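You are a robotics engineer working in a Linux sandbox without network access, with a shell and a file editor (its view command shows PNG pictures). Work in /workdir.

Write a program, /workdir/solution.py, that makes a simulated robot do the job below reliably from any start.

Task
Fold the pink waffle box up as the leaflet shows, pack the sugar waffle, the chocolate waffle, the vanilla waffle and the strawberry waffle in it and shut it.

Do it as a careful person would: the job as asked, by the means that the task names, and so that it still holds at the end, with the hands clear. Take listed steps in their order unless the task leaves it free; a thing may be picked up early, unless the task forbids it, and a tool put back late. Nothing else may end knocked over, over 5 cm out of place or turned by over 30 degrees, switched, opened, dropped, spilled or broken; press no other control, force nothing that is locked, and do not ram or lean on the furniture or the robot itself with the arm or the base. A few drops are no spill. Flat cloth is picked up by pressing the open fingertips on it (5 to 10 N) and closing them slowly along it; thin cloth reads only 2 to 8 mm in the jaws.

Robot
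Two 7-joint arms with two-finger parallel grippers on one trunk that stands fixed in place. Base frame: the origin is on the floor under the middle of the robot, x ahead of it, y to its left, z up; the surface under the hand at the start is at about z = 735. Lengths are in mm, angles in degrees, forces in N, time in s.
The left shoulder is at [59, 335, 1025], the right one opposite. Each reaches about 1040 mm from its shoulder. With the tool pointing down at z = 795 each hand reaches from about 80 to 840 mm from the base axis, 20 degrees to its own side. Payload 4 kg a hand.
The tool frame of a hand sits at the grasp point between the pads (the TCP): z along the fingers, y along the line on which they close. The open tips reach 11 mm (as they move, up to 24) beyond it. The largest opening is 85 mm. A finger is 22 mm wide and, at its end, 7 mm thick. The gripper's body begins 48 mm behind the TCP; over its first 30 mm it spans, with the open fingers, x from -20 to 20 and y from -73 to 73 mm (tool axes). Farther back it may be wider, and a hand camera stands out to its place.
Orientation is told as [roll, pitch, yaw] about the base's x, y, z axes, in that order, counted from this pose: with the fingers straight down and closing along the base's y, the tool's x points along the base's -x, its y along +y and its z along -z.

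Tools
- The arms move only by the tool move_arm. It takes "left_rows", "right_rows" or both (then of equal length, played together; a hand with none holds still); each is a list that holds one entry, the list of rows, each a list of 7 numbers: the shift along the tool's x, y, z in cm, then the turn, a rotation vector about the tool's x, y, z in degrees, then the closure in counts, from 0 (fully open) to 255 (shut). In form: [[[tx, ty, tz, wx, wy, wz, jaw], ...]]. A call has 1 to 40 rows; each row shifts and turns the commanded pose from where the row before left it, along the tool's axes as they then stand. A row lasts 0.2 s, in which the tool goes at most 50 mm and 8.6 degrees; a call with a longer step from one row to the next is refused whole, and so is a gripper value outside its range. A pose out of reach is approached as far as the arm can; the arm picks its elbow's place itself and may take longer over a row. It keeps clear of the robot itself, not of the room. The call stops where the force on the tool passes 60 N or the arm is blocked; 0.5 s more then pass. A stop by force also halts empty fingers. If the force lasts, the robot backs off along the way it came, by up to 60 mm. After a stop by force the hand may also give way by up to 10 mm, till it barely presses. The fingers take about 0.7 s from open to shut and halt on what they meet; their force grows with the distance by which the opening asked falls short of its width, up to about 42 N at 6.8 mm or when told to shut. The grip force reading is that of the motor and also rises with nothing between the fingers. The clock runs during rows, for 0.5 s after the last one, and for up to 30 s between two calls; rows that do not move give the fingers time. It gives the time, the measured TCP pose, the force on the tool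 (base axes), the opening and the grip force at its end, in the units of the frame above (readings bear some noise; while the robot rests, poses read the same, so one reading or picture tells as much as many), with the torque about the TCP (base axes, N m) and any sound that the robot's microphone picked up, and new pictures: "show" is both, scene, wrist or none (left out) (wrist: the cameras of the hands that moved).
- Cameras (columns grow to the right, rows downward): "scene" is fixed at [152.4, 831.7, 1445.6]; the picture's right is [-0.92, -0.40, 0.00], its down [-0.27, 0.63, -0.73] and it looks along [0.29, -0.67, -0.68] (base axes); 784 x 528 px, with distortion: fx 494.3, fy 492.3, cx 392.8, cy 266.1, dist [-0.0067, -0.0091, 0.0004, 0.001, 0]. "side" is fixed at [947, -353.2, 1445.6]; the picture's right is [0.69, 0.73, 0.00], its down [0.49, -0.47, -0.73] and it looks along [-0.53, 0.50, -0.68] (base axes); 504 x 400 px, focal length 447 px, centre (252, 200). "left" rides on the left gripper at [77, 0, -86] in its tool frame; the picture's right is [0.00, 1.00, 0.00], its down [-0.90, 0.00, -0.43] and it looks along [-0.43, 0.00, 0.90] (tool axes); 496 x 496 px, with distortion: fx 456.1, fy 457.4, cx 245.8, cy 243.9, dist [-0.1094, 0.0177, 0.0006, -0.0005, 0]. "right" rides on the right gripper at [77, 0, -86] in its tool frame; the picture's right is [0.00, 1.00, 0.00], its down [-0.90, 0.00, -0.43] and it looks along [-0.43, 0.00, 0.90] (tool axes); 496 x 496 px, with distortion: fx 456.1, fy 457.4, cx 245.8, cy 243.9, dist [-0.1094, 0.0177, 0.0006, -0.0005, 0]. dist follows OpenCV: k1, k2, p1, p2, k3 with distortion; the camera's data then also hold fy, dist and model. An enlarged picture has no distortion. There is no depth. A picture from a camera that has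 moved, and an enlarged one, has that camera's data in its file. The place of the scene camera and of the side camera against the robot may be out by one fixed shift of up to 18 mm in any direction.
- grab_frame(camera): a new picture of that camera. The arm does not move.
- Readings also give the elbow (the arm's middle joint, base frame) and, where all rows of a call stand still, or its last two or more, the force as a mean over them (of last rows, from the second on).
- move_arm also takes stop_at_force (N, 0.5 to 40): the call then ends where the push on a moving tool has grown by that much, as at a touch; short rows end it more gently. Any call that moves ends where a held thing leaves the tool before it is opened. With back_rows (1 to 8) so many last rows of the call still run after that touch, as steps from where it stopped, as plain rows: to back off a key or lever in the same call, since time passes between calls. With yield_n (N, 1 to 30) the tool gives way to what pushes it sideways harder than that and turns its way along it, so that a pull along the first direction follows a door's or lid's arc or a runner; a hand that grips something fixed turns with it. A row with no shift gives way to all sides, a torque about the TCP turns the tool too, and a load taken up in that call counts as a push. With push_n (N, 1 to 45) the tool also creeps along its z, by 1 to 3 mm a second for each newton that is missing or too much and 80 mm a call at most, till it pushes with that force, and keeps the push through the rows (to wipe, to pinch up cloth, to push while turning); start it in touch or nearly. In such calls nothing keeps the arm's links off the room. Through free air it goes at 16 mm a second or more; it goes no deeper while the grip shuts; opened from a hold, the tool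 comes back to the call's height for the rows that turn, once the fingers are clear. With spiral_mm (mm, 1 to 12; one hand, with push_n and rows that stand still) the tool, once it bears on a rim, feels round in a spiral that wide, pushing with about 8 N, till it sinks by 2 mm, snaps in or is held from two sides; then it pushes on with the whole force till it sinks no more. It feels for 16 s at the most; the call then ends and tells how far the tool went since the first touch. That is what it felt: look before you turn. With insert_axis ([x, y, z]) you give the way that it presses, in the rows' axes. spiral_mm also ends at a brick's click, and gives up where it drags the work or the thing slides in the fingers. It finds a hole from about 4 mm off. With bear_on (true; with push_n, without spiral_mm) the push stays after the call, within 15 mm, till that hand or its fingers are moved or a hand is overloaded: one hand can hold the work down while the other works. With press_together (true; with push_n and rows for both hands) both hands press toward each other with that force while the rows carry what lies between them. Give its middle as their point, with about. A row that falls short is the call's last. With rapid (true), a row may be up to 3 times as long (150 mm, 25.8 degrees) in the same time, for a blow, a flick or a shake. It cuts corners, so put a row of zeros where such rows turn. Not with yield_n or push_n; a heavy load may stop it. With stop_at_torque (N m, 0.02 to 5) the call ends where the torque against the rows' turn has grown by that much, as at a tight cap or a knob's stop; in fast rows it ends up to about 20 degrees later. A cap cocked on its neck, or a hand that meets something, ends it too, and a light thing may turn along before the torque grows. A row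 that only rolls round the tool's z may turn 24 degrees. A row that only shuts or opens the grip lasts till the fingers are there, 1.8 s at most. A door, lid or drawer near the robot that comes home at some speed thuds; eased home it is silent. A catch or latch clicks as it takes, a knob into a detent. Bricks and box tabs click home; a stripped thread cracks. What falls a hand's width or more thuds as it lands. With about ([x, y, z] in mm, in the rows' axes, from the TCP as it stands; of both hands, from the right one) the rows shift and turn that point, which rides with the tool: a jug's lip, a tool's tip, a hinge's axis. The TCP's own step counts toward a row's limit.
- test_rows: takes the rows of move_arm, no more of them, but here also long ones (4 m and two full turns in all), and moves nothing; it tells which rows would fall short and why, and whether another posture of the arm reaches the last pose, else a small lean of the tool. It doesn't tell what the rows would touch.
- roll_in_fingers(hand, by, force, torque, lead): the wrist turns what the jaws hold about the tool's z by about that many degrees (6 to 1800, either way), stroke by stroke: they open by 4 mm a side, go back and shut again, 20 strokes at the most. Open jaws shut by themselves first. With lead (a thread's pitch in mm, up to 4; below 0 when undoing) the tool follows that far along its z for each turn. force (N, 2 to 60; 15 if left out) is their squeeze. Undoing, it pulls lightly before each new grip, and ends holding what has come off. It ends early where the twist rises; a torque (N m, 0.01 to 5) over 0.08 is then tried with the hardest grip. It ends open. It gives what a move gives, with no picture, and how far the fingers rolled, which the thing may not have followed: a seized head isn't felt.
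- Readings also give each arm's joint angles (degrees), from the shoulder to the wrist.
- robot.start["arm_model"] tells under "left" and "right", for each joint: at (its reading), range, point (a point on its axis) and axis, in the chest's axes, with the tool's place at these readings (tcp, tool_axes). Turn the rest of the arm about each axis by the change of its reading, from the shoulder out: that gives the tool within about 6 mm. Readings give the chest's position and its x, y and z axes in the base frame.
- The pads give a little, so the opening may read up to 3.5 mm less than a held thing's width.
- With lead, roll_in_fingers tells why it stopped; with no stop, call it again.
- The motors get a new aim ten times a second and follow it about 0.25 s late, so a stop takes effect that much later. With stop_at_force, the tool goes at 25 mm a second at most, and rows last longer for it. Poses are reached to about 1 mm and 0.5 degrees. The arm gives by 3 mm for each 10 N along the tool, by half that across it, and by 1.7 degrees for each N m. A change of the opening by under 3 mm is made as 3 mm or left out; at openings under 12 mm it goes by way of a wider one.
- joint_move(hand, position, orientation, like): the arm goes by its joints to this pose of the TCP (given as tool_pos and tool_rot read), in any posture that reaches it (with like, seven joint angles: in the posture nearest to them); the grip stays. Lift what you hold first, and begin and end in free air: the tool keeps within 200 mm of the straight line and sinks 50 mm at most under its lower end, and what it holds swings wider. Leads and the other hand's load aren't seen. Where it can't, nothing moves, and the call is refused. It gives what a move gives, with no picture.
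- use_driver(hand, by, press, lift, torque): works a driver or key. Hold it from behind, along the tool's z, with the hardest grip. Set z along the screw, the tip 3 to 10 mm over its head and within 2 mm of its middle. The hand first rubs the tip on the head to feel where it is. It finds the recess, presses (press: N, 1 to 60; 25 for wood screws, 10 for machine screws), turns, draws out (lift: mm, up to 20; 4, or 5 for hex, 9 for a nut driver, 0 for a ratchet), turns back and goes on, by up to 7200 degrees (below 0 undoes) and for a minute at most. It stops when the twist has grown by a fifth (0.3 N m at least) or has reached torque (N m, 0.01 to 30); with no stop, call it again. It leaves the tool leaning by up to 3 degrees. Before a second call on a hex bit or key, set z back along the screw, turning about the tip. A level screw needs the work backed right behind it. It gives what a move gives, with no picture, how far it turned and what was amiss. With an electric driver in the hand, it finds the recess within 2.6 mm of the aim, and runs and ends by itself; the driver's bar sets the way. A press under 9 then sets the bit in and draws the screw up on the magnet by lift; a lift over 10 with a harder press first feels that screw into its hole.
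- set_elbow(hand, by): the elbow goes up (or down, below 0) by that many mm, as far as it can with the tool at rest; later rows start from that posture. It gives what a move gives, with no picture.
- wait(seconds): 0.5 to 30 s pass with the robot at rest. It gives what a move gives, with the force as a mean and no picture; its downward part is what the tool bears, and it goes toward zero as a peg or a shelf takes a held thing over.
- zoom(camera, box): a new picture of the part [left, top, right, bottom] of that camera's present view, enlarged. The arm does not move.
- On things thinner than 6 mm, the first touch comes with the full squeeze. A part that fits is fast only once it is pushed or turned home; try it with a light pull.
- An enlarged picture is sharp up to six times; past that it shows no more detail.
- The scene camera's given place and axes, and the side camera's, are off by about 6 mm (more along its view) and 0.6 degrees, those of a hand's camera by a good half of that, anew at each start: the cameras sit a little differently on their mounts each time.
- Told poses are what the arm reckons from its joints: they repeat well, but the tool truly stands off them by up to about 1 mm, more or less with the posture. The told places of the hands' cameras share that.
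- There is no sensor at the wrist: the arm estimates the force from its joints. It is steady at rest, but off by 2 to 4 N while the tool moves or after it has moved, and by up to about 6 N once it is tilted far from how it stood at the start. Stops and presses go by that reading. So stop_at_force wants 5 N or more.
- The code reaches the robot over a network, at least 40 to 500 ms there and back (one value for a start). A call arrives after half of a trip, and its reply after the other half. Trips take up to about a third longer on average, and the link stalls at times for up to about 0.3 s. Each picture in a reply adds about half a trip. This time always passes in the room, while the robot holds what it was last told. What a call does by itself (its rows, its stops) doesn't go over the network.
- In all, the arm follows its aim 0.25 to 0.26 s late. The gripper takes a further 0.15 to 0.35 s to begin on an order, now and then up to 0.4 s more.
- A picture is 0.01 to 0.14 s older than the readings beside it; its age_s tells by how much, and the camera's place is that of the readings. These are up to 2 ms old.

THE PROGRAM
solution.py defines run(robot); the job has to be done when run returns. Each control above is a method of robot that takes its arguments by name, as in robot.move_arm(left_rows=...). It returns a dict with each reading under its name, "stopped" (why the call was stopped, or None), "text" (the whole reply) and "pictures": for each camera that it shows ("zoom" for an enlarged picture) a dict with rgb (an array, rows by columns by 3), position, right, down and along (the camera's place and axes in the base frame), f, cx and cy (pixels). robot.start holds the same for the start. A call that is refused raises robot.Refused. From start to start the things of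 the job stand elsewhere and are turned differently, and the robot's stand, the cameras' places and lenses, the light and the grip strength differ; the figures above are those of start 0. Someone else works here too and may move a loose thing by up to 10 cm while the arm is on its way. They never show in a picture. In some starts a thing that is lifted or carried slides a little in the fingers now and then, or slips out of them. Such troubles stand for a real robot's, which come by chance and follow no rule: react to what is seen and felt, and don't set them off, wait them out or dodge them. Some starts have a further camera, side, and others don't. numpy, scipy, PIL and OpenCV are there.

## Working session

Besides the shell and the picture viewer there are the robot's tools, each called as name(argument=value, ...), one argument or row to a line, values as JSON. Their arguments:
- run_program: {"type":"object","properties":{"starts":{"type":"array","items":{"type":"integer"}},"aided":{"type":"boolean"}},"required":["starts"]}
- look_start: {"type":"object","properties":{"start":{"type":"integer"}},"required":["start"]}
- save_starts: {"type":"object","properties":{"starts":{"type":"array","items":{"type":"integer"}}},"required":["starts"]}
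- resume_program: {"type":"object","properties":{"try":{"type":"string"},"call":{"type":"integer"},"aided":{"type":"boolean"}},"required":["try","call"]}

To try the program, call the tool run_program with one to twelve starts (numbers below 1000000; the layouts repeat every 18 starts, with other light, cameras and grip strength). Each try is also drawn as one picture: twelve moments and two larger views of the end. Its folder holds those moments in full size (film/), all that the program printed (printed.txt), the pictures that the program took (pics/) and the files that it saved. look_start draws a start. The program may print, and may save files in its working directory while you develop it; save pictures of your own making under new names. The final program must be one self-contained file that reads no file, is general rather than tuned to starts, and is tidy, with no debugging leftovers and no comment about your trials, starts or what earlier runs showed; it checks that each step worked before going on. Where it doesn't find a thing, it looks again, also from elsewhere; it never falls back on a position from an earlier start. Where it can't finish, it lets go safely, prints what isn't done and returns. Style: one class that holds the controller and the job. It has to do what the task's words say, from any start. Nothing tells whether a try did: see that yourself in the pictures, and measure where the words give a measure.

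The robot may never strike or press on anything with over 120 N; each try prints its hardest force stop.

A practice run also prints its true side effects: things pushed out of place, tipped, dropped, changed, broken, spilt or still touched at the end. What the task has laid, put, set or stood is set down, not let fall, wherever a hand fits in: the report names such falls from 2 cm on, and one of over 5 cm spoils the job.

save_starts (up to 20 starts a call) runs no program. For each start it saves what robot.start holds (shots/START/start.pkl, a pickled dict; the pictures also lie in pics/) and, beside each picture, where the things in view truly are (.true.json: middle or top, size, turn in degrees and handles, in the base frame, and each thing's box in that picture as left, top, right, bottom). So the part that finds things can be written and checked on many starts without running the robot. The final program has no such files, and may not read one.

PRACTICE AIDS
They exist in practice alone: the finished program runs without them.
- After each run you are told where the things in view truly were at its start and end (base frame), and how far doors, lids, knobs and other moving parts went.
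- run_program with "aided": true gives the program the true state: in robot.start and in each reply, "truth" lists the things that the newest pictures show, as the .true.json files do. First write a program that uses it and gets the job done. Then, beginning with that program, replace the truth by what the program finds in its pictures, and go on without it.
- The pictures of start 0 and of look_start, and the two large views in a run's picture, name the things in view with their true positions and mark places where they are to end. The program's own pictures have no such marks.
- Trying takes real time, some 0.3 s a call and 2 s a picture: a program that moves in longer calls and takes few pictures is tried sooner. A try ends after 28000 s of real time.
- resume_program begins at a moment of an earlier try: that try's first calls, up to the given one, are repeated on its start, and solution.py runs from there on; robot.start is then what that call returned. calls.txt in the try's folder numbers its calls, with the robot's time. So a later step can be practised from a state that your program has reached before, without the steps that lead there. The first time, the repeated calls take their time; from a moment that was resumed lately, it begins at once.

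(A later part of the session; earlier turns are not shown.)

```bash
cd /workdir; cat src/a_head.py src/b_arm.py; cat build.py; cat src/dev.py
```

```text
"""Folds a roll-front waffle box from its flat blank, packs four waffles in it and shuts it.

Box frame: origin on the table under the middle of the box's floor, y from the front wall to the lid,
x across and away from the robot, z up. A pose on the table is (x, y, yaw).
Lengths are in mm, angles in degrees, forces in N.
"""
import re

import cv2
import numpy as np
from scipy.optimize import least_squares
from scipy.spatial.transform import Rotation

LEFT, RIGHT = "left", "right"
ACROSS, UP = np.array([1.0, 0.0, 0.0]), np.array([0.0, 0.0, 1.0])
TOOL_DOWN = np.diag([-1.0, 1.0, -1.0])
TABLE = 735.0

# The arms and their grippers.
FULL_OPENING = 85.0
PAD_HALF_WIDTH, PAD_THICKNESS = 11.0, 6.5
GIVE_SIDEWAYS, GIVE_DOWN = 0.7, 0.6
WRIST_TO_TCP, SHORTEST_REACH, LONGEST_REACH = 309.5, 252.0, 700.0
PRESSING_REACH, PRESSING_MOMENT = 835.0, 25000.0
MIDDLE_YAW = {LEFT: 120.0, RIGHT: -100.0}

# How far the mount of a fixed camera and that of a hand's camera may be off: shifts, then turns.
MOUNT_DOUBT = (np.array([6.0, 6.0, 8.0, 0.3, 0.3, 0.3]), np.array([1.5, 1.5, 2.0, 0.15, 0.15, 0.15]))

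# The card's colour shows this far beyond its edges.
FRINGE = 1.7

# The blank, measured between the middles of its creases.
CARD = 2.0
HALF_X, HALF_Y = 106.3, 85.5
WALL, RIM, INNER = 48.5, 5.7, 45.5
EAR_Y = 82.7
LID, LID_HALF_X, WING, FLAP = 161.5, 102.0, 38.5, 40.0
LID_Y = HALF_Y + WALL


def strip(root, end, length):
    """The outline of a panel with these half widths at its crease and at its end."""
    return np.array([(-root, 0.0), (root, 0.0), (end, length), (-end, length)])


FRONT_EAR = np.array([(1.2, 0.0), (45.6, 0.0), (45.6, 40.0), (35.2, 58.3), (1.2, 58.3)])
BACK_EAR = np.array([(1.2, 0.0), (45.6, 0.0), (45.6, 37.0), (35.6, 54.6), (1.2, 54.6)])
WING_OUTLINE = np.array([(4.5, 0.0), (157.0, 0.0), (139.6, 39.8), (51.5, 39.8), (34.0, 31.0), (19.5, 20.3), (10.0, 10.0)])

# Each panel: the one it hangs on, its crease's place and heading there, and its outline (x along the crease).
# The floor and the back wall hang on the crease between them, and their angles count from the table.
PANELS = {
    "floor": (None, (0.0, HALF_Y), 180.0, strip(HALF_X, HALF_X, 2 * HALF_Y)),
    "far wall": ("floor", (-HALF_X, HALF_Y), 90.0, strip(EAR_Y, EAR_Y, 47.7)),
    "near wall": ("floor", (HALF_X, HALF_Y), -90.0, strip(EAR_Y, EAR_Y, 47.7)),
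    "far front ear": ("far wall", (EAR_Y, 0.0), -90.0, FRONT_EAR * (-1, 1)),
    "far back ear": ("far wall", (-EAR_Y, 0.0), 90.0, BACK_EAR),
    "near front ear": ("near wall", (-EAR_Y, 0.0), 90.0, FRONT_EAR),
    "near back ear": ("near wall", (EAR_Y, 0.0), -90.0, BACK_EAR * (-1, 1)),
    "front wall": ("floor", (0.0, 2 * HALF_Y), 0.0, strip(105.5, 105.5, WALL)),
    "rim": ("front wall", (0.0, WALL), 0.0, strip(102.5, 102.5, RIM)),
    "inner wall": ("rim", (0.0, RIM), 0.0, strip(102.5, 100.3, INNER + 0.5)),
    "back wall": (None, (0.0, HALF_Y), 0.0, strip(105.5, 105.5, WALL)),
    "lid": ("back wall", (0.0, WALL), 0.0, strip(LID_HALF_X, LID_HALF_X, LID)),
    "far wing": ("lid", (LID_HALF_X, 0.0), -90.0, WING_OUTLINE * (-1, 1)),
    "near wing": ("lid", (-LID_HALF_X, 0.0), 90.0, WING_OUTLINE),
    "flap": ("lid", (0.0, LID), 0.0, strip(96.3, 85.2, FLAP + 0.7)),
}

# The least, the usual and the greatest angles of an open box that rests on its lid, and of one that stands on its floor.
ON_LID = {"floor": (25.0, 38.0, 70.0), "back wall": (-10.0, 0.0, 10.0)}
ON_FLOOR = {"floor": (-10.0, 0.0, 10.0), "back wall": (25.0, 36.0, 70.0)}

# The other things: half sizes, and the leaflet's face from the middle of its foot.
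TRAY = np.array([85.0, 125.0, 12.0])
WAFFLE = np.array([42.0, 27.5, 20.0])
POCKET_PITCH = np.array([15.6, 16.3])
LEAFLET_HALF_WIDTH, LEAFLET_SLOPE = 210.0, 0.506

# How the waffles' ridges look: their lightness against the lightest part, their redness and their yellowness.
FLAVOURS = {"sugar": (0.88, 0.47, 0.8), "chocolate": (0.52, 0.48, 0.34),
            "vanilla": (0.84, 0.12, 0.2), "strawberry": (0.88, 0.56, 0.02)}

# Where each waffle goes in the box, and how the hand leans there so that its knuckles clear the nearest wall.
BEDS = {"sugar": (47.5, 40.0, -3.0), "chocolate": (-47.5, 40.0, -3.0),
        "vanilla": (47.5, -27.0, 6.0), "strawberry": (-47.5, -27.0, 6.0)}

# The fingertips' heights with a waffle, and the grip that holds it without leaving a dent.
CARRYING_HEIGHT, SHIFTING_HEIGHT, LOWEST_HEIGHT = 70.0, 45.0, 7.0
GRIP_OPENING, EMPTY_GRIP, LIGHT_GRIP = 49.6, 0.5, (1.3, 6.5)

# Where the box is taken to slide it. The first of these panels that stands higher than its angle decides:
# that angle, the hand, its place in the box frame, its yaw, and the fingertips' height.
HANDLES = {"floor": (20.0, LEFT, HALF_X, 72.0, 270.0, 34.0), "back wall": (20.0, RIGHT, 0.0, RIM / 2 - HALF_Y, 0.0, 26.0),
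           "far wall": (60.0, LEFT, HALF_X, 0.0, 90.0, 14.0), "near wall": (60.0, LEFT, -HALF_X, 0.0, 90.0, 14.0)}

# The outermost places of the hands in each step: hand, fingertips in the box frame, yaw, lean toward +y, opening.
STATIONS = {
    "far wall": [(RIGHT, -70, 0, 2, -90, -20, 85), (LEFT, 176, 0, 0, 0, 0, 70), (LEFT, 110, 0, 14, 90, 0, 45)],
    "near wall": [(RIGHT, 30, 0, 2, -90, -20, 85), (LEFT, -176, 0, 0, 0, 0, 70)],
    "back ears": [(RIGHT, 0, -35, 2, -90, -20, 85), (LEFT, 141, 123, 17, 90, 0, 22), (LEFT, -141, 123, 17, 90, 0, 22)],
    "front ears": [(RIGHT, 141, -123, 17, -90, -12, 22), (RIGHT, -141, -123, 17, -90, 0, 22)],
    "front wall": [(RIGHT, 0, -206, 0, -90, 0, 60), (RIGHT, 0, -60, 9, 0, 0, 40), (LEFT, 110, 0, 14, 90, 0, 45)],
    "back wall": [(LEFT, 106, 60, 20, 270, -43, 30), (LEFT, 106, 105, 26, 270, 47, 0), (RIGHT, 0, 82, 121, -90, -35, 85)],
    "far wing": [(RIGHT, -62, 219, 2, -90, -36, 85), (LEFT, 162, 229, 0, 0, 0, 55), (LEFT, 110, 72, 34, 270, 0, 45)],
    "near wing": [(RIGHT, 25, 219, 2, -90, -36, 85), (LEFT, -162, 229, 0, 0, 0, 55)],
    "flap": [(RIGHT, 0, 195, 2, -90, -36, 85), (LEFT, 0, 356, 0, 270, 0, 70)],
    "setting upright": [(LEFT, 106, 78, 32, 270, 29, 30), (LEFT, 106, 60, 20, 270, -10, 30)],
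    "packing": [(RIGHT, 46, 40, 12, 0, 0, 58), (RIGHT, -46, -27, 16, 0, 0, 58)],
    "lid": [(LEFT, 0, 348, 45, 180, 33, 76), (LEFT, 0, 55, 26, 180, 33, 76)],
}
# The steps that are best done at one place, with the pose of the box that suits the arms best.
STAGES = [(("far wall", "near wall", "back ears", "front ears", "front wall", "back wall"), (480.0, 220.0, 0.0)),
          (("far wing", "near wing", "flap", "setting upright", "packing", "lid"), (480.0, 50.0, 0.0))]


def sin(angle):
    return np.sin(np.radians(angle))


def cos(angle):
    return np.cos(np.radians(angle))


def turn(axis, angle):
    """The matrix of a turn about an axis."""
    return cv2.Rodrigues(np.radians(angle) * np.asarray(axis, float))[0]


def wrap(angle, period=360.0):
    return (angle + period / 2) % period - period / 2


def attitude(yaw, lean_x=0.0, lean_y=0.0):
    """Tool axes for fingers that point down, with the wrist leaning toward +x and +y."""
    return turn([-lean_y, lean_x, 0.0], 1.0) @ turn(UP, yaw) @ TOOL_DOWN


def attitude_of(axes):
    """The yaw and the two leans that give these tool axes."""
    back = -axes[:, 2]
    lean = np.degrees(np.arccos(np.clip(back[2], -1, 1))) * back[:2] / max(np.hypot(*back[:2]), 1e-9)
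    upright = turn([lean[1], -lean[0], 0.0], 1.0) @ axes @ TOOL_DOWN
    return np.array([np.degrees(np.arctan2(upright[1, 0], upright[0, 0])), *lean])


def tip_reach(opening):
    """How far the fingertips stand beyond the TCP."""
    return 23.7 - 0.94 * (56.96 - np.sqrt(57.15 ** 2 - (opening / 2 - 4.7) ** 2))


def hand_corners(opening):
    """The outermost points of a hand and its camera, in the tool frame."""
    tip, knuckle = tip_reach(opening), opening / 2 + 33.0
    half = np.array([(11, opening / 2 + PAD_THICKNESS, tip), (-11, opening / 2 + PAD_THICKNESS, tip),
                     (20, knuckle, tip - 37), (-20, knuckle, tip - 37), (20, max(knuckle, 62), -45), (-20, max(knuckle, 62), -45),
                     (-55, 20, -104), (99, 17, -85), (78, 47, -140)])
    return np.vstack([half, half * (1, -1, 1)])


def placed(poses, points):
    """Points of a thing in the base frame, for one pose of it or for an array of poses."""
    x, y, yaw = np.moveaxis(np.asarray(poses, float)[..., None], -2, 0)
    u, v, w = np.asarray(points, float).T
    return np.stack([x + u * cos(yaw) - v * sin(yaw), y + u * sin(yaw) + v * cos(yaw), TABLE + w + 0 * x], -1)


def within(pose, points):
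    """Points of the base frame in the frame of a thing."""
    return (points - [pose[0], pose[1], TABLE]) @ turn(UP, pose[2])


def grid(*axes):
    """All combinations of these values, one to a row."""
    return np.stack(np.meshgrid(*axes, indexing="ij"), -1).reshape(-1, len(axes))


def steps(reach, step):
    return np.arange(-(reach // step), reach // step + 1) * step


def panel_frames(angles):
    """The axes and the origin of each panel in the box frame, with the creases at these angles."""
    frames = {None: (np.eye(3), CARD / 2 * UP)}
    for name, (parent, crease, heading, _) in PANELS.items():
        axes, origin = frames[parent]
        frames[name] = axes @ turn(UP, heading) @ turn(ACROSS, angles[name]), origin + axes[:, :2] @ crease
    return np.array([frames[name][0] for name in PANELS]), np.array([frames[name][1] for name in PANELS])


def folded(angles, panels, points):
    """Points, each given in the frame of its panel, in the box frame."""
    axes, origins = panel_frames(angles)
    return np.einsum("nij,nj->ni", axes[panels], points) + origins[panels]


def edge_points(spacing):
    """Points along the panels' outlines: their panels, places and directions."""
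    rows = []
    for panel, (*_, outline) in enumerate(PANELS.values()):
        for start, end in zip(outline, np.roll(outline, -1, 0)):
            length = np.linalg.norm(end - start)
            rows += [(panel, *(start + (end - start) * (i + 0.5) / (length // spacing)), 0.0, *(end - start) / length, 0.0)
                     for i in range(int(length // spacing))]
    rows = np.array(rows)
    return rows[:, 0].astype(int), rows[:, 1:4], rows[:, 4:]


# ---------------------------------------------------------------- pictures

def make_view(camera, picture):
    """A picture without its distortion, with its pixels sorted by colour."""
    lens = np.array([[picture["f"], 0, picture["cx"]], [0, picture.get("fy", picture["f"]), picture["cy"]], [0, 0, 1]], float)
    rgb = cv2.undistort(np.ascontiguousarray(picture["rgb"]), lens, np.array(picture.get("dist", np.zeros(5)), float))
    red, green, blue = np.moveaxis(cv2.GaussianBlur(rgb.astype(np.float32), (0, 0), 0.8) + 4.0, -1, 0)
    redness, yellowness = np.log(red / green), np.log(green / blue)
    return {"camera": camera, "lens": lens, "rgb": rgb, "redness": redness, "yellowness": yellowness, "light": green,
            "position": np.array(picture["position"], float),
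            "axes": np.array([picture["right"], picture["down"], picture["along"]], float),
            "pink": (redness > 0.24) & (yellowness < 0.3) & (red > 40),
            "wood": (redness > 0.18) & (yellowness > 0.36) & (red > 40),
            "blue": (redness < -0.03) & (yellowness < 0.05) & (green > 15) & (green < 90),
            "white": (np.abs(redness) < 0.17) & (yellowness < 0.3) & (green > 95)}


def in_camera(view, mount, points):
    """Points in a camera's axes, given its mount's error: a shift and a rotation vector."""
    return ((points - view["position"]) @ view["axes"].T - mount[:3]) @ turn(mount[3:], 1.0)


def to_pixels(view, points):
    """Where points, given in a camera's axes, show in its picture."""
    depth = np.where(points[..., 2:] > 10.0, points[..., 2:], 1e-3)
    return points[..., :2] / depth * view["lens"].diagonal()[:2] + view["lens"][:2, 2]


def sample(image, pixels):
    """The picture's values at these pixels, interpolated; zero outside it."""
    flat = np.clip(pixels.reshape(-1, 2), -9, 9999).astype(np.float32)
    flat = np.vstack([flat, np.zeros((1000 - len(flat) % 1000, 2), np.float32)]).reshape(-1, 1000, 2)
    values = cv2.remap(image.astype(np.float32), flat, None, cv2.INTER_LINEAR)
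    return values.ravel()[:pixels.size // 2].reshape(pixels.shape[:-1])


def silhouette(view, polygons):
    """The pixels that polygons, given in a camera's axes, cover."""
    mask = np.zeros(view["pink"].shape, np.uint8)
    for polygon in polygons:
        corners = []
        for start, end in zip(polygon, np.roll(polygon, -1, 0)):
            if start[2] > 15.0:
                corners.append(start)
            if (start[2] > 15.0) != (end[2] > 15.0):
                corners.append(start + (end - start) * (15.0 - start[2]) / (end[2] - start[2]))
        if corners:
            cv2.fillPoly(mask, [np.round(to_pixels(view, np.array(corners)) * 8).astype(np.int32)], 1, shift=3)
    return mask


def soften(misses, scale):
    """Residuals whose squares grow slowly beyond this scale, so that false matches count little."""
    return np.sign(misses) * scale * np.sqrt(np.log1p((misses / scale) ** 2))


class WaffleBoxJob:
    """The controller of the two arms and the job that they do."""

    def __init__(self, robot):
        self.robot = robot
        self.reading = robot.start
        chest = np.array(robot.start["chest axes"], float).T
        self.shoulder = {hand: robot.start["chest position"] + chest @ robot.start["arm_model"][hand]["point"][1] for hand in (LEFT, RIGHT)}
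        self.aim = {hand: self.pose(hand) for hand in (LEFT, RIGHT)}
        self.opening = {hand: FULL_OPENING for hand in (LEFT, RIGHT)}
        self.relief = {}
        self.clicks = 0
        self.carrying = False
        self.laid = set()
        self.mounts = {camera: np.zeros(6) for camera in robot.start["pictures"]}
        self.angles = dict.fromkeys(PANELS, 0.0)
        self.box, self.tray, self.leaflet = np.zeros(3), None, None

    # ---------------------------------------------------------------- arms

    def pose(self, hand):
        """The measured TCP and tool axes."""
        angles = Rotation.from_euler("xyz", self.reading[hand + "_tool_rot"], degrees=True)
        return np.array(self.reading[hand + "_tool_pos"], float), angles.as_matrix() @ TOOL_DOWN

    def force(self, hand):
        return np.array(self.reading[hand + "_wrist_force"], float)

    def is_empty(self, hand):
        """Whether the fingers squeeze nothing, in two readings running."""
        if self.reading[hand + "_gripper_force"] < EMPTY_GRIP:
            self.rest(0.5)
        return self.reading[hand + "_gripper_force"] < EMPTY_GRIP

    def move(self, hand, way, step=45.0, **options):
        """Goes straight through the waypoints (TCP, axes[, opening]); a repeated one waits for a row.

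        Tells whether the hand got to the end. Card that slides off the fingers stops a call, but not the move;
        nor does a waffle that only slides in them.
        """
        place, axes = self.aim[hand]
< truncated lines 307-365 >
...hand)

    # ---------------------------------------------------------------- box frame

    def at(self, x, y, z):
        """A point of the box frame in the base frame."""
        return np.array([*self.box[:2], TABLE]) + self.along(x, y, z)

    def along(self, x, y, z):
        """A vector of the box frame in the base frame."""
        return turn(UP, self.box[2]) @ [x, y, z]

    def axes(self, yaw, lean_x=0.0, lean_y=0.0):
        """An attitude that is told in the box frame."""
        return turn(UP, self.box[2]) @ attitude(yaw, lean_x, lean_y)

    @staticmethod
    def tip_at(point, axes, opening):
        """The TCP pose that puts the middle between the fingertips over a point, their lowest corner at its height."""
        drop = PAD_HALF_WIDTH * abs(axes[2, 0]) + (opening / 2 + PAD_THICKNESS) * abs(axes[2, 1])
        return point + drop * UP - tip_reach(opening) * axes[:, 2], axes

    def confirm_box(self):
        """Refines the box's pose from new views; it must not have changed much."""
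        before = self.box
        if not self.locate_box(self.take()) or np.linalg.norm(self.box - before) > 12.0:
            raise RuntimeError("the box is not where it was")

    def approach(self, hand, goal, goal_axes, opening, height=70.0):
        """Travels to over a pose at the box, higher if its floor is raised, and comes down if the box is still there."""
        height += HALF_Y * sin(self.angles["floor"])
        self.travel(hand, np.array([*goal[:2], TABLE + height + tip_reach(0.0)]), goal_axes, opening, height)
        self.confirm_box()
        if not self.move(hand, [(goal, goal_axes)]):
            raise RuntimeError(f"the {hand} hand met something over the box")

    def hold(self, hand, x, y, axes, push=34.0, against=(0.0, 0.0), height=70.0, level=CARD):
        """Presses the card on the table with both fingertips, till that hand is lifted off.

        The arm pushes sideways as it gives; that push is taken out, or turned against the one to come.
        """
        self.approach(hand, *self.tip_at(self.at(x, y, level + 3), axes, FULL_OPENING), FULL_OPENING, height)
        free = self.force(hand)
        most = min(push, PRESSING_MOMENT / np.linalg.norm((self.aim[hand][0] - self.shoulder[hand])[:2]))
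        for push in (float(most), 0.8 * float(most)):
            press = dict(push_n=push, bear_on=True, insert_axis=[float(v) for v in -UP @ axes])
            self.move(hand, [self.aim[hand]] * 4, **press)
            sideways = (self.force(hand) - free - self.along(*against, 0.0)) * [1, 1, 0]
            if self.move(hand, [(self.aim[hand][0] + GIVE_SIDEWAYS * sideways, axes)] * 3, **press):
                break
        self.relief[hand] = GIVE_DOWN * push * UP - GIVE_SIDEWAYS * sideways
        self.confirm_box()
        if (self.force(hand) - free)[2] < 0.4 * push:
            raise RuntimeError(f"the {hand} hand does not hold the box down")

    def lift_off(self, hand):
        """Unloads a hand that presses along the way it was loaded, so that it drags nothing, and lifts it."""
        start = self.pose(hand)[0]
        place, axes = self.aim[hand]
        eased = place + self.relief.pop(hand, 0.0)
        self.move(hand, [(eased, axes), (eased + 25.0 * UP, axes)], step=10.0)
        for _ in range(2):
            self.aim[hand] = self.pose(hand)
            if self.aim[hand][0][2] > start[2] + 12:
                break
            self.shift(hand, 25.0 * UP, step=12.5)
        self.aim[hand] = self.pose(hand)

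    def drag(self, handle, goal):
        """Takes the box by a standing wall and slides it to a new pose (x, y, yaw)."""
        hand, x, y, yaw, tips = handle
        axes = self.axes(yaw)
        place = self.tip_at(self.at(x, y, tips), axes, 0.0)[0]
        over = place + 4.0 * np.sign(self.along(x, y, 0.0) @ axes[:, 1]) * axes[:, 1]
        self.approach(hand, over, axes, 45.0)
        self.move(hand, [(over, axes, 20.0), (place, axes, 0.0)] + [(place, axes)] * 4)
        origin = self.at(0, 0, 0)
        change = np.r_[goal[:2] - self.box[:2], 0.0]
        swing = wrap(goal[2] - self.box[2])
        way = [(origin + t * change + turn(UP, t * swing) @ (place - origin), turn(UP, t * swing) @ axes)
               for t in np.linspace(0, 1, 2 + int(max(np.linalg.norm(change) / 20, abs(swing) / 4)))]
        self.box = np.array(goal, float)
        self.move(hand, way + way[-1:] + [(*way[-1], 45.0)] * 4)
import sys, glob, base64, pickle
# usage: build.py script.py [run_dir:mark[:call] ...]   |   build.py final
parts = sorted(glob.glob('src/[a-z]_*.py'))
if sys.argv[1] == 'final':
    txt = ''.join(open(p).read() for p in parts)
else:
    txt = ''.join(open(p).read() for p in parts if not p.endswith('z_run.py'))
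    state = {}
    for arg in sys.argv[2:]:
        run, mark, *call = arg.split(':'); raw = open(f'runs/{run}/mark_{mark}.pkl', 'rb').read()
        n = int(call[0]) if call else pickle.loads(raw)['n']
        clock = next(float(l.split()[1]) for l in open(f'runs/{run}/calls.txt') if l.split()[0] == str(n))
        state[clock] = base64.b64encode(raw).decode(), n, arg; print(run, 'resume at call', n, clock)
    txt += open('src/dev.py').read() + f'\nSTATE = {state!r}\n' + open(sys.argv[1]).read()
open('solution.py', 'w').write(txt); compile(txt, 'solution.py', 'exec')

# ======================================================================== development only
import json, pickle, base64, time, traceback, builtins
np.set_printoptions(precision=1, suppress=True, linewidth=220)
PIV = {'right side': (106.3, 0), 'left side': (-106.3, 0), 'back wall': (0, 85.5), 'front wall': (0, -85.5)}
TRUE = {'far wall': 'right side', 'near wall': 'left side', 'far front ear': 'right front ear', 'far back ear': 'right back ear', 'near front ear': 'left front ear',
        'near back ear': 'left back ear', 'rim': 'wall top', 'far wing': 'right lid wing', 'near wing': 'left lid wing', 'flap': 'lid flap'}
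def log(*a):
    with open('log.txt', 'a') as f: builtins.print(*a, file=f)
def print(*a):
    builtins.print(*a); log('PRINT', *a)
def segd(a, b, c, d):
    t = np.linspace(0, 1, 25)[:, None]; return np.linalg.norm((a + t * (b - a))[:, None] - (c + t * (d - c))[None], axis=2).min()
class Spy:
    def __init__(s, robot):
        s.r = robot; s.start = dict(robot.start); s.Refused = robot.Refused; s.job = None; s.n = 0; s.truth = {}; s.note(robot.start)
    def note(s, r):
        for x in r.get('truth') or []: s.truth[x['name'].replace('pink waffle box ', '')] = dict(x, n=s.n)
    def __getattr__(s, name):
        f = getattr(s.r, name)
        def call(**k):
            r = f(**k); s.n += 1; j = s.job; s.note(r)
            open('texts.txt', 'a').write(f'### {s.n} {name}\n' + r['text'] + '\n')
            if name in ('move_arm', 'joint_move', 'set_elbow'):
                ch = []
                for h in (LEFT, RIGHT):
                    tcp, ax, pts, _ = j.kinematics(h, np.array(r[h + '_joint angles'])); ch.append([pts[1], pts[3], pts[5], tcp - 100 * ax[:, 2]])
                gap = min(segd(*ch[0][a:a + 2], *ch[1][b:b + 2]) for a in range(3) for b in range(3))
                for h in (LEFT, RIGHT):
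                    if h + '_rows' in k or k.get('hand') == h:
                        Rb = turn(UP, j.box[2]); p = np.array(r[h + '_tool_pos'])
                        R = Rotation.from_euler('xyz', r[h + '_tool_rot'], degrees=True).as_matrix() @ TOOL_DOWN
                        tip = Rb.T @ (p + tip_reach(min(85, r[h + '_width'])) * R[:, 2] - j.at(0, 0, 0))
                        log(f"#{s.n} {r['clock']:.0f}s {h[0]} tip", tip, 'lag', Rb.T @ (j.aim[h][0] - p), 'att', np.round(attitude_of(Rb.T @ R)).astype(int), 'F', Rb.T @ r[h + '_wrist_force'], f"w{r[h + '_width']} g{r[h + '_gripper_force']}", 'q', np.round(r[h + '_joint angles']).astype(int), f'gap{gap:.0f}', ('STOP ' + r['stopped'][:90] if 'as much as' not in r['stopped'] else 'touch') if r['stopped'] else '')
            if name not in ('grab_frame', 'zoom'):
                for l in r['text'].split('\n'):
                    if l.split(':')[0] not in r and ('allow a turn' not in l or 'out of reach' in l) and 'as much as' not in l or 'out of reach' in l: log('     >', l[:300])
            if r.get('heard'): log('     HEARD', r['heard'])
            return r
        return call
class Dev(WaffleBoxJob):
    def joints(self, hand):
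        return np.array(self.reading[hand + "_joint angles"], float)

    def kinematics(self, hand, joints):
        """The TCP, the tool axes, and each joint's point and axis at these joint angles."""
        arm = self.arms[hand]
        axes = np.array(self.reading["chest axes"], float).T
        shift = np.array(self.reading["chest position"], float)
        points, directions = [], []
        steps = Rotation.from_rotvec(np.radians(joints - arm["at"])[:, None] * np.array(arm["axis"])).as_matrix()
        for point, axis, step in zip(arm["point"], arm["axis"], steps):
            points.append(axes @ point + shift)
            directions.append(axes @ axis)
            axes = axes @ step
            shift = points[-1] - axes @ point
        return axes @ arm["tcp"] + shift, axes @ np.array(arm["tool_axes"]).T, np.array(points), np.array(directions)

    def true_box(s):
        T = s.robot.truth; b = T.get('pink waffle box')
        if not b: return None
        A = [(0, 0)]; P = [b['centre'][:2]]
        for k, v in PIV.items():
            if k in T and T[k]['n'] > b['n'] - 4: A.append(v); P.append(T[k]['pivot'][:2])
        A = np.array(A, float); P = np.array(P, float)
        if b['centre'][2] > TABLE + 8 and 'back wall' in T: A = np.array([PIV['back wall']]); P = np.array([T['back wall']['pivot'][:2]])
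        f = lambda x: np.r_[(A @ turn(UP, x[2])[:2, :2].T + x[:2] - P).ravel(), x[2] - b['yaw']]
        return least_squares(f, [*b['centre'][:2], b['yaw']]).x
    def true_angles(s):
        T = s.robot.truth
        A = {k: T[TRUE.get(k, k)]['now'] for k in PANELS if TRUE.get(k, k) in T and T[TRUE.get(k, k)]['n'] > s.robot.n - 5}
        if 'pink waffle box' in T:
            A['floor'] = round(float(np.degrees(np.arcsin(np.clip((T['pink waffle box']['centre'][2] - TABLE - 1) / HALF_Y, -1, 1)))), 1)
            if 'back wall' in A: A['back wall'] = round(A['back wall'] - A['floor'], 1)
        return A
    def take(s, *cams):
        views = super().take(*cams); s.shots += 1
        pickle.dump(dict(views=[dict(camera=v['camera'], lens=v['lens'], position=v['position'], axes=v['axes'], png=cv2.imencode('.png', v['rgb'])[1]) for v in views], truth=s.robot.truth, true_box=s.true_box(), true_angles=s.true_angles(), box=s.box, angles=dict(s.angles), mounts=dict(s.mounts), n=s.robot.n, step=s.now), open(f'shot_{s.robot.n:04d}.pkl', 'wb'))
        return views
    def fit_box(s, *a, **k):
        s.agree = super().fit_box(*a, **k); return s.agree
    def locate_box(s, views, creases=()):
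        t0 = time.process_time(); ok = super().locate_box(views, creases); t = s.true_box(); A = s.true_angles(); sh = lambda k: ''.join(w[0] for w in k.split()) + (k[-3] if ' w' in k else '') if ' ' in k else k
        log(f'== #{s.robot.n} {s.now} ok={ok} box', s.box, 'err', None if t is None else s.box - t, f'len {s.agree:.0f} wood', np.array([100 * s.on_table_colour(v) for v in views]).astype(int), ' '.join(f'{sh(k)}={s.angles[k]:.0f}/{A.get(k, "?")}' for k in PANELS if k in creases or abs(s.angles[k] - A.get(k, s.angles[k])) > 5), f'cpu{time.process_time() - t0:.1f}')
        return ok
    def locate_neighbours(s, views):
        old = s.tray, s.leaflet; super().locate_neighbours(views); T = s.robot.truth
        for k, a, b in (('waffle tray', old[0], s.tray), ('waffle box leaflet', old[1], s.leaflet)):
            t = T.get(k); t = t and (t['centre'][:2], t['yaw'])
            if a is not b or t != s.last.get(k): log('   ', k, b, 'true', t)
            s.last[k] = t
    def find_waffles(s, view, *a, **k):
        found = super().find_waffles(view, *a, **k); T = s.robot.truth
        log('   waffles', *[f"{fl[:4]} {p} top {h:.0f} " + (f"err {np.r_[p[:2] - T[fl + ' waffle']['centre'][:2], wrap(p[2] - T[fl + ' waffle']['yaw'], 180), h + 725 - T[fl + ' waffle']['centre'][2]]}" if fl + ' waffle' in T else '') for p, h, fl in found])
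        return found
    def drag(s, wall, goal):
        log('DRAG', wall, s.box, '->', goal); super().drag(wall, goal)
    def peek(s):
        for c in ('scene', 'side'):
            if c in s.mounts: s.robot.grab_frame(camera=c)
        t = s.true_box(); A = s.true_angles()
        if t is not None: log('     PEEK', np.r_[within(s.box, np.r_[t[:2], TABLE])[:2], t[2] - s.box[2]], {k: A[k] for k in s.watch if k in A}, 'rimz', s.robot.truth['wall top']['centre'][2] - TABLE, 'lid', within(s.box, np.array(s.robot.truth['lid']['centre'])), 'crease', within(s.box, np.array(s.robot.truth['back wall']['pivot'])))
    def move(s, *a, **k):
        ok = super().move(*a, **k)
        if s.inlid: s.peek()
        return ok
    peeks = (); inlid = False; watch = ('back wall', 'lid', 'flap', 'far wing', 'near wing')
    def shut_lid(s):
        s.inlid = s.now in s.peeks; super().shut_lid(); s.inlid = False
    def make_back(s):
        s.inlid = s.now in s.peeks; super().make_back(); s.inlid = False
    def make_room(s, step):
        super().make_room(step); log('STEP', step, 'box', s.box, 'margin', s.margin(step, s.box[None]))
    def mark(s, name):
        st = {k: v for k, v in s.__dict__.items() if k not in ('robot', 'reading')}
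        pickle.dump(dict(state=st, n=s.robot.n, reading={k: v for k, v in s.reading.items() if k not in ('pictures', 'truth', 'scene', 'side', 'left', 'right')}), open(f'mark_{name.replace(" ", "_")}.pkl', 'wb'))
        log(f'@@ MARK {name} call {s.robot.n} clock {s.reading["clock"]}')
def run(robot):
    key = min(STATE, key=lambda c: abs(c - robot.start['clock'])) if STATE else None
    saved = pickle.loads(base64.b64decode(STATE[key][0])) if STATE else None
    spy = Spy(robot)
    if saved: spy.start = {'pictures': {}, 'arm_model': saved['state']['arms'], **saved['reading'], **spy.start}; spy.n = STATE[key][1]
    j = Dev(spy); j.arms = spy.start['arm_model']; spy.job = j; j.done = []; j.shots = 0; j.now = 'survey'; j.last = {}
    if saved: j.__dict__.update(saved['state']); j.case = STATE[key][2]; j.aim = {h: j.pose(h) for h in (LEFT, RIGHT)} if spy.n != saved['n'] else j.aim
    try:
        script(j)
    except RuntimeError as e:
        print('TROUBLE', e)
    except Exception:
        print(traceback.format_exc())
def whole(j, until=None):
    if not j.done:
        j.survey(); j.done.append('survey'); j.locate_box(j.take()); log('MOUNTS', {k: np.round(v, 2).tolist() for k, v in j.mounts.items()}); j.mark('survey')
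    for step in j.plan():
        if step[0] not in j.done:
            j.now = step[0]; j.fold(*step); j.done.append(step[0]); j.mark(step[0])
            if step[0] == until: return
    print('ALL DONE, clicks', j.clicks)
```

```bash
cd /workdir; sed -n 28,100p src/b_arm.py; grep -n "def find_waffles" -A50 src/c_see.py; cat src/z_run.py; tail -25 src/g_job.py; cat lg.sh; ls runs | tail -5
```

```text
    def is_empty(self, hand):
        """Whether the fingers squeeze nothing, in two readings running."""
        if self.reading[hand + "_gripper_force"] < EMPTY_GRIP:
            self.rest(0.5)
        return self.reading[hand + "_gripper_force"] < EMPTY_GRIP

    def move(self, hand, way, step=45.0, **options):
        """Goes straight through the waypoints (TCP, axes[, opening]); a repeated one waits for a row.

        Tells whether the hand got to the end. Card that slides off the fingers stops a call, but not the move;
        nor does a waffle that only slides in them.
        """
        place, axes = self.aim[hand]
        poses, rows = [], []
        for goal, goal_axes, *opening in way:
            self.opening[hand] = opening[0] if opening else self.opening[hand]
            jaw = int(round(255 * (1 - self.opening[hand] / FULL_OPENING)))
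            rotation = Rotation.from_matrix(axes.T @ goal_axes).as_rotvec(degrees=True)
            count = int(max(1, np.ceil(np.linalg.norm(goal - place) / step), np.ceil(np.linalg.norm(rotation) / 8.0)))
            shift, rotation = (goal - place) / count, rotation / count
            for _ in range(count):
                rows.append([*map(float, axes.T @ shift / 10), *map(float, rotation), jaw])
                place, axes = place + shift, axes @ turn(rotation, 1.0)
                poses.append((place, axes, self.opening[hand]))
        self.aim[hand] = place, axes
        for first in range(0, len(rows), 40):
            reply = self.reading = self.robot.move_arm(**{hand + "_rows": [rows[first:first + 40]]}, **options)
            self.clicks += str(reply.get("heard")).count("click")
            if self.carrying and self.is_empty(hand):
                self.carrying = False
                raise RuntimeError("a waffle has slipped out of the fingers")
            if reply["stopped"] or "out of reach" in reply["text"]:
                self.aim[hand] = self.pose(hand)
                slid = re.search(r"row (\d+).*held thing", reply["stopped"] or "")
                if not slid:
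                    return False
                return self.move(hand, poses[first + int(slid[1]):] or poses[-1:], step, **options)
        return True

    def shift(self, hand, by, step=45.0, **options):
        place, axes = self.aim[hand]
        return self.move(hand, [(place + by, axes)], step, **options)

    def rest(self, seconds):
        self.reading = self.robot.wait(seconds=seconds)

    def travel(self, hand, goal, goal_axes, opening=None, height=130.0):
        """Rises to this height over the table, crosses over, turning the way the wrist allows, and comes down."""
        place, axes = self.aim[hand]
        level = TABLE + height + tip_reach(0.0)
        start = np.array([place[0], place[1], max(place[2], level)])
        end = np.array([goal[0], goal[1], max(goal[2], level)])
        first, last = attitude_of(axes), attitude_of(goal_axes)
        first[0], last[0] = MIDDLE_YAW[hand] + wrap(np.array([first[0], last[0]]) - MIDDLE_YAW[hand])
        count = int(max(np.linalg.norm(end - start) / 44, np.linalg.norm(last - first) / 7.8)) + 1
        way = [(start + t * (end - start), attitude(*(first + t * (last - first)))) for t in np.linspace(0, 1, count + 1)]
        opening = self.opening[hand] if opening is None else opening
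        way = [way[0]] + [(*pose, opening) for pose in way[1:] + [(goal, goal_axes)]]
        if not self.move(hand, way):
            raise RuntimeError(f"the {hand} hand did not get to its place")

    def swing_to(self, hand, goal, goal_axes):
        """Goes by the joints to a pose in free air, into a posture with the elbow outward and room for the wrist to turn."""
        mirror = 1.0 if hand == RIGHT else -1.0
        bearing = mirror * np.degrees(np.arctan2(*(goal - self.shoulder[hand])[1::-1]))
        like = [bearing - 20.0, 35.0, -30.0, 85.0, 15.0, 65.0, min(160.0 + mirror * attitude_of(goal_axes)[0] - bearing, 165.0)]
        orientation = Rotation.from_matrix(goal_axes @ TOOL_DOWN).as_euler("xyz", degrees=True)
        try:
            self.reading = self.robot.joint_move(hand=hand, position=goal.tolist(), orientation=orientation.tolist(), like=[*map(float, like)])
        except self.robot.Refused:
            self.travel(hand, goal, goal_axes)
        self.aim[hand] = self.pose(hand)
198:    def find_waffles(self, view, middle, top=24.0, reach=220.0):
199-        """The waffles around a point whose tops lie about this high over the table: pose, top and flavour, clearest first.
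200-
201-        They are known by their five by three dark pockets, and told apart by the colour of the ridges.
202-        One whose pockets show clearly too large or too small lies higher or lower than that.
203-        """
204-        offsets = steps(reach, 1.0)
205-        pixels = to_pixels(view, self.seen(view, placed((*middle[:2], 0.0), grid(offsets, offsets, [top]))))
206-        red = sample(view["rgb"][..., 0], pixels).reshape(len(offsets), -1)
207-        light = np.log(red + 8.0)
208-        depth = cv2.GaussianBlur(light, (0, 0), 5.0) - cv2.GaussianBlur(light, (0, 0), 1.3)
209-        contrast = np.sqrt(cv2.GaussianBlur(depth ** 2, (0, 0), 4.0) + 0.07 ** 2)
210-        depth = cv2.GaussianBlur(np.tanh(2.0 * depth / contrast), (0, 0), 1.0)
211-        pockets = grid(steps(2, 1.0), steps(1, 1.0), [0.0]) * (*POCKET_PITCH, 0.0)
212-        ridges = np.vstack([grid(np.arange(-2.5, 3), steps(1, 1.0), [0.0]), grid(steps(2, 1.0), np.arange(-1.5, 2), [0.0])])
213-        ridges *= (*POCKET_PITCH, 0.0)
214-
215-        def score(poses, size=1.0):
216-            values = [sample(depth, placed(poses, size * points)[..., 1::-1] + reach).mean(1) for points in (pockets, ridges)]
217-            return values[0] - values[1]
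218-
219-        smooth = cv2.GaussianBlur(depth, (0, 0), 2.5)
220-        spots = np.argwhere((smooth == cv2.dilate(smooth, np.ones((7, 7)))) & (smooth > 0.3)) - reach
221-        poses = np.array([(*spot, yaw) for spot in spots for yaw in np.arange(0.0, 180.0, 4.0)]).reshape(-1, 3)
222-        waffles = []
223-        for pose in poses[np.argsort(-score(poses))[:200]]:
224-            for step in (1.0, 0.3):
225-                near = pose + step * grid(*[steps(3, 1.0)] * 3)
226-                pose = near[np.argmax(score(near))]
227-            waffles.append(max((score(pose[None], size)[0], size, *pose) for size in 1.0 + steps(0.13, 0.02)))
228-        found = []
229-        for value, size, x, y, yaw in sorted(waffles, reverse=True):
230-            shown = np.array([middle[0] + x, middle[1] + y, yaw])
231-            point = np.array([*shown[:2], TABLE + top])
232-            if abs(size - 1.0) > 0.05:
233-                point = view["position"] + (point - view["position"]) / size
234-            pose, height = np.array([*point[:2], yaw]), point[2] - TABLE
235-            overlaps = any(np.all(np.abs(within(other, placed(pose, pockets))) < WAFFLE, 1).any() for other, *_ in found)
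236-            if value > 1.15 and not overlaps:
237-                found.append((pose, height, self.flavour(view, placed(shown, size * ridges + top * UP))))
238-        return found
239-
240-    def flavour(self, view, ridges):
241-        pixels = to_pixels(view, self.seen(view, ridges))
242-        light, redness, yellowness = (sample(view[name], pixels) for name in ("light", "redness", "yellowness"))
243-        look = np.array([np.median(light) / np.percentile(light, 85), np.median(redness), np.median(yellowness)])
244-        return min(FLAVOURS, key=lambda flavour: np.linalg.norm(look - FLAVOURS[flavour]))
245-

    def work(self):
        """Does the job; where it can't be finished, lets go and tells what is left to do."""
        undone = ["whole job"]
        try:
            self.survey()
            plan = self.plan()
            for index, step in enumerate(plan):
                undone = [name for name, *_ in plan[index:]]
                self.fold(*step)
            print("The box is folded, packed and shut.")
        except (RuntimeError, self.robot.Refused) as trouble:
            print(f"Giving up: {trouble}. Not done: {', '.join(undone)}.")
            self.let_go()


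def run(robot):
    WaffleBoxJob(robot).work()
            except RuntimeError as trouble:
                self.recover(trouble)
                self.check(expected)
        raise RuntimeError(f"the step '{step}' did not succeed")

    def plan(self):
        """The steps of the job: their names, what does them, and the angles at which they leave their creases."""
        square, ear, wing, rolled = (74.0, 83.0, 110.0), (55.0, 88.0, 130.0), (80.0, 90.0, 110.0), (30.0, 90.0, 150.0)
        resting = {"floor": (-10.0, 38.0, 70.0), "back wall": (-10.0, 0.0, 70.0)}
        walls = [("far wall", lambda: self.make_wall(1), {"far wall": square}),
                 ("near wall", lambda: self.make_wall(-1), {"near wall": square})]
        if self.margin("far wall", self.box[None]) < min(0.0, self.margin("near wall", self.box[None])):
            walls.reverse()
        return walls + [
            ("back ears", lambda: self.make_ears(1), {"far back ear": ear, "near back ear": ear}),
            ("front ears", lambda: self.make_ears(-1), {"far front ear": ear, "near front ear": ear}),
            ("front wall", self.make_front, {"front wall": (82.0, 90.0, 98.0), "rim": rolled, "inner wall": rolled}),
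            ("back wall", self.make_back, ON_LID),
            ("far wing", lambda: self.make_wing(1), {**resting, "far wing": wing}),
            ("near wing", lambda: self.make_wing(-1), {**resting, "near wing": wing}),
            ("flap", self.make_flap, {**resting, "flap": (45.0, 60.0, 100.0)}),
            ("setting upright", self.set_upright, ON_FLOOR),
            ("packing", self.pack, {}),
            ("lid", self.shut_lid, {"back wall": (80.0, 88.0, 100.0), "lid": (84.0, 93.0, 130.0)}),
        ]
#!/bin/bash
cut -c1-260 runs/$1*/log.txt | sed -e 's/ q \[.*\] gap\([0-9]*\)/ gap\1/'
062_start2027
063_start2026
064_start2024
065_start1013
066_start2026
```

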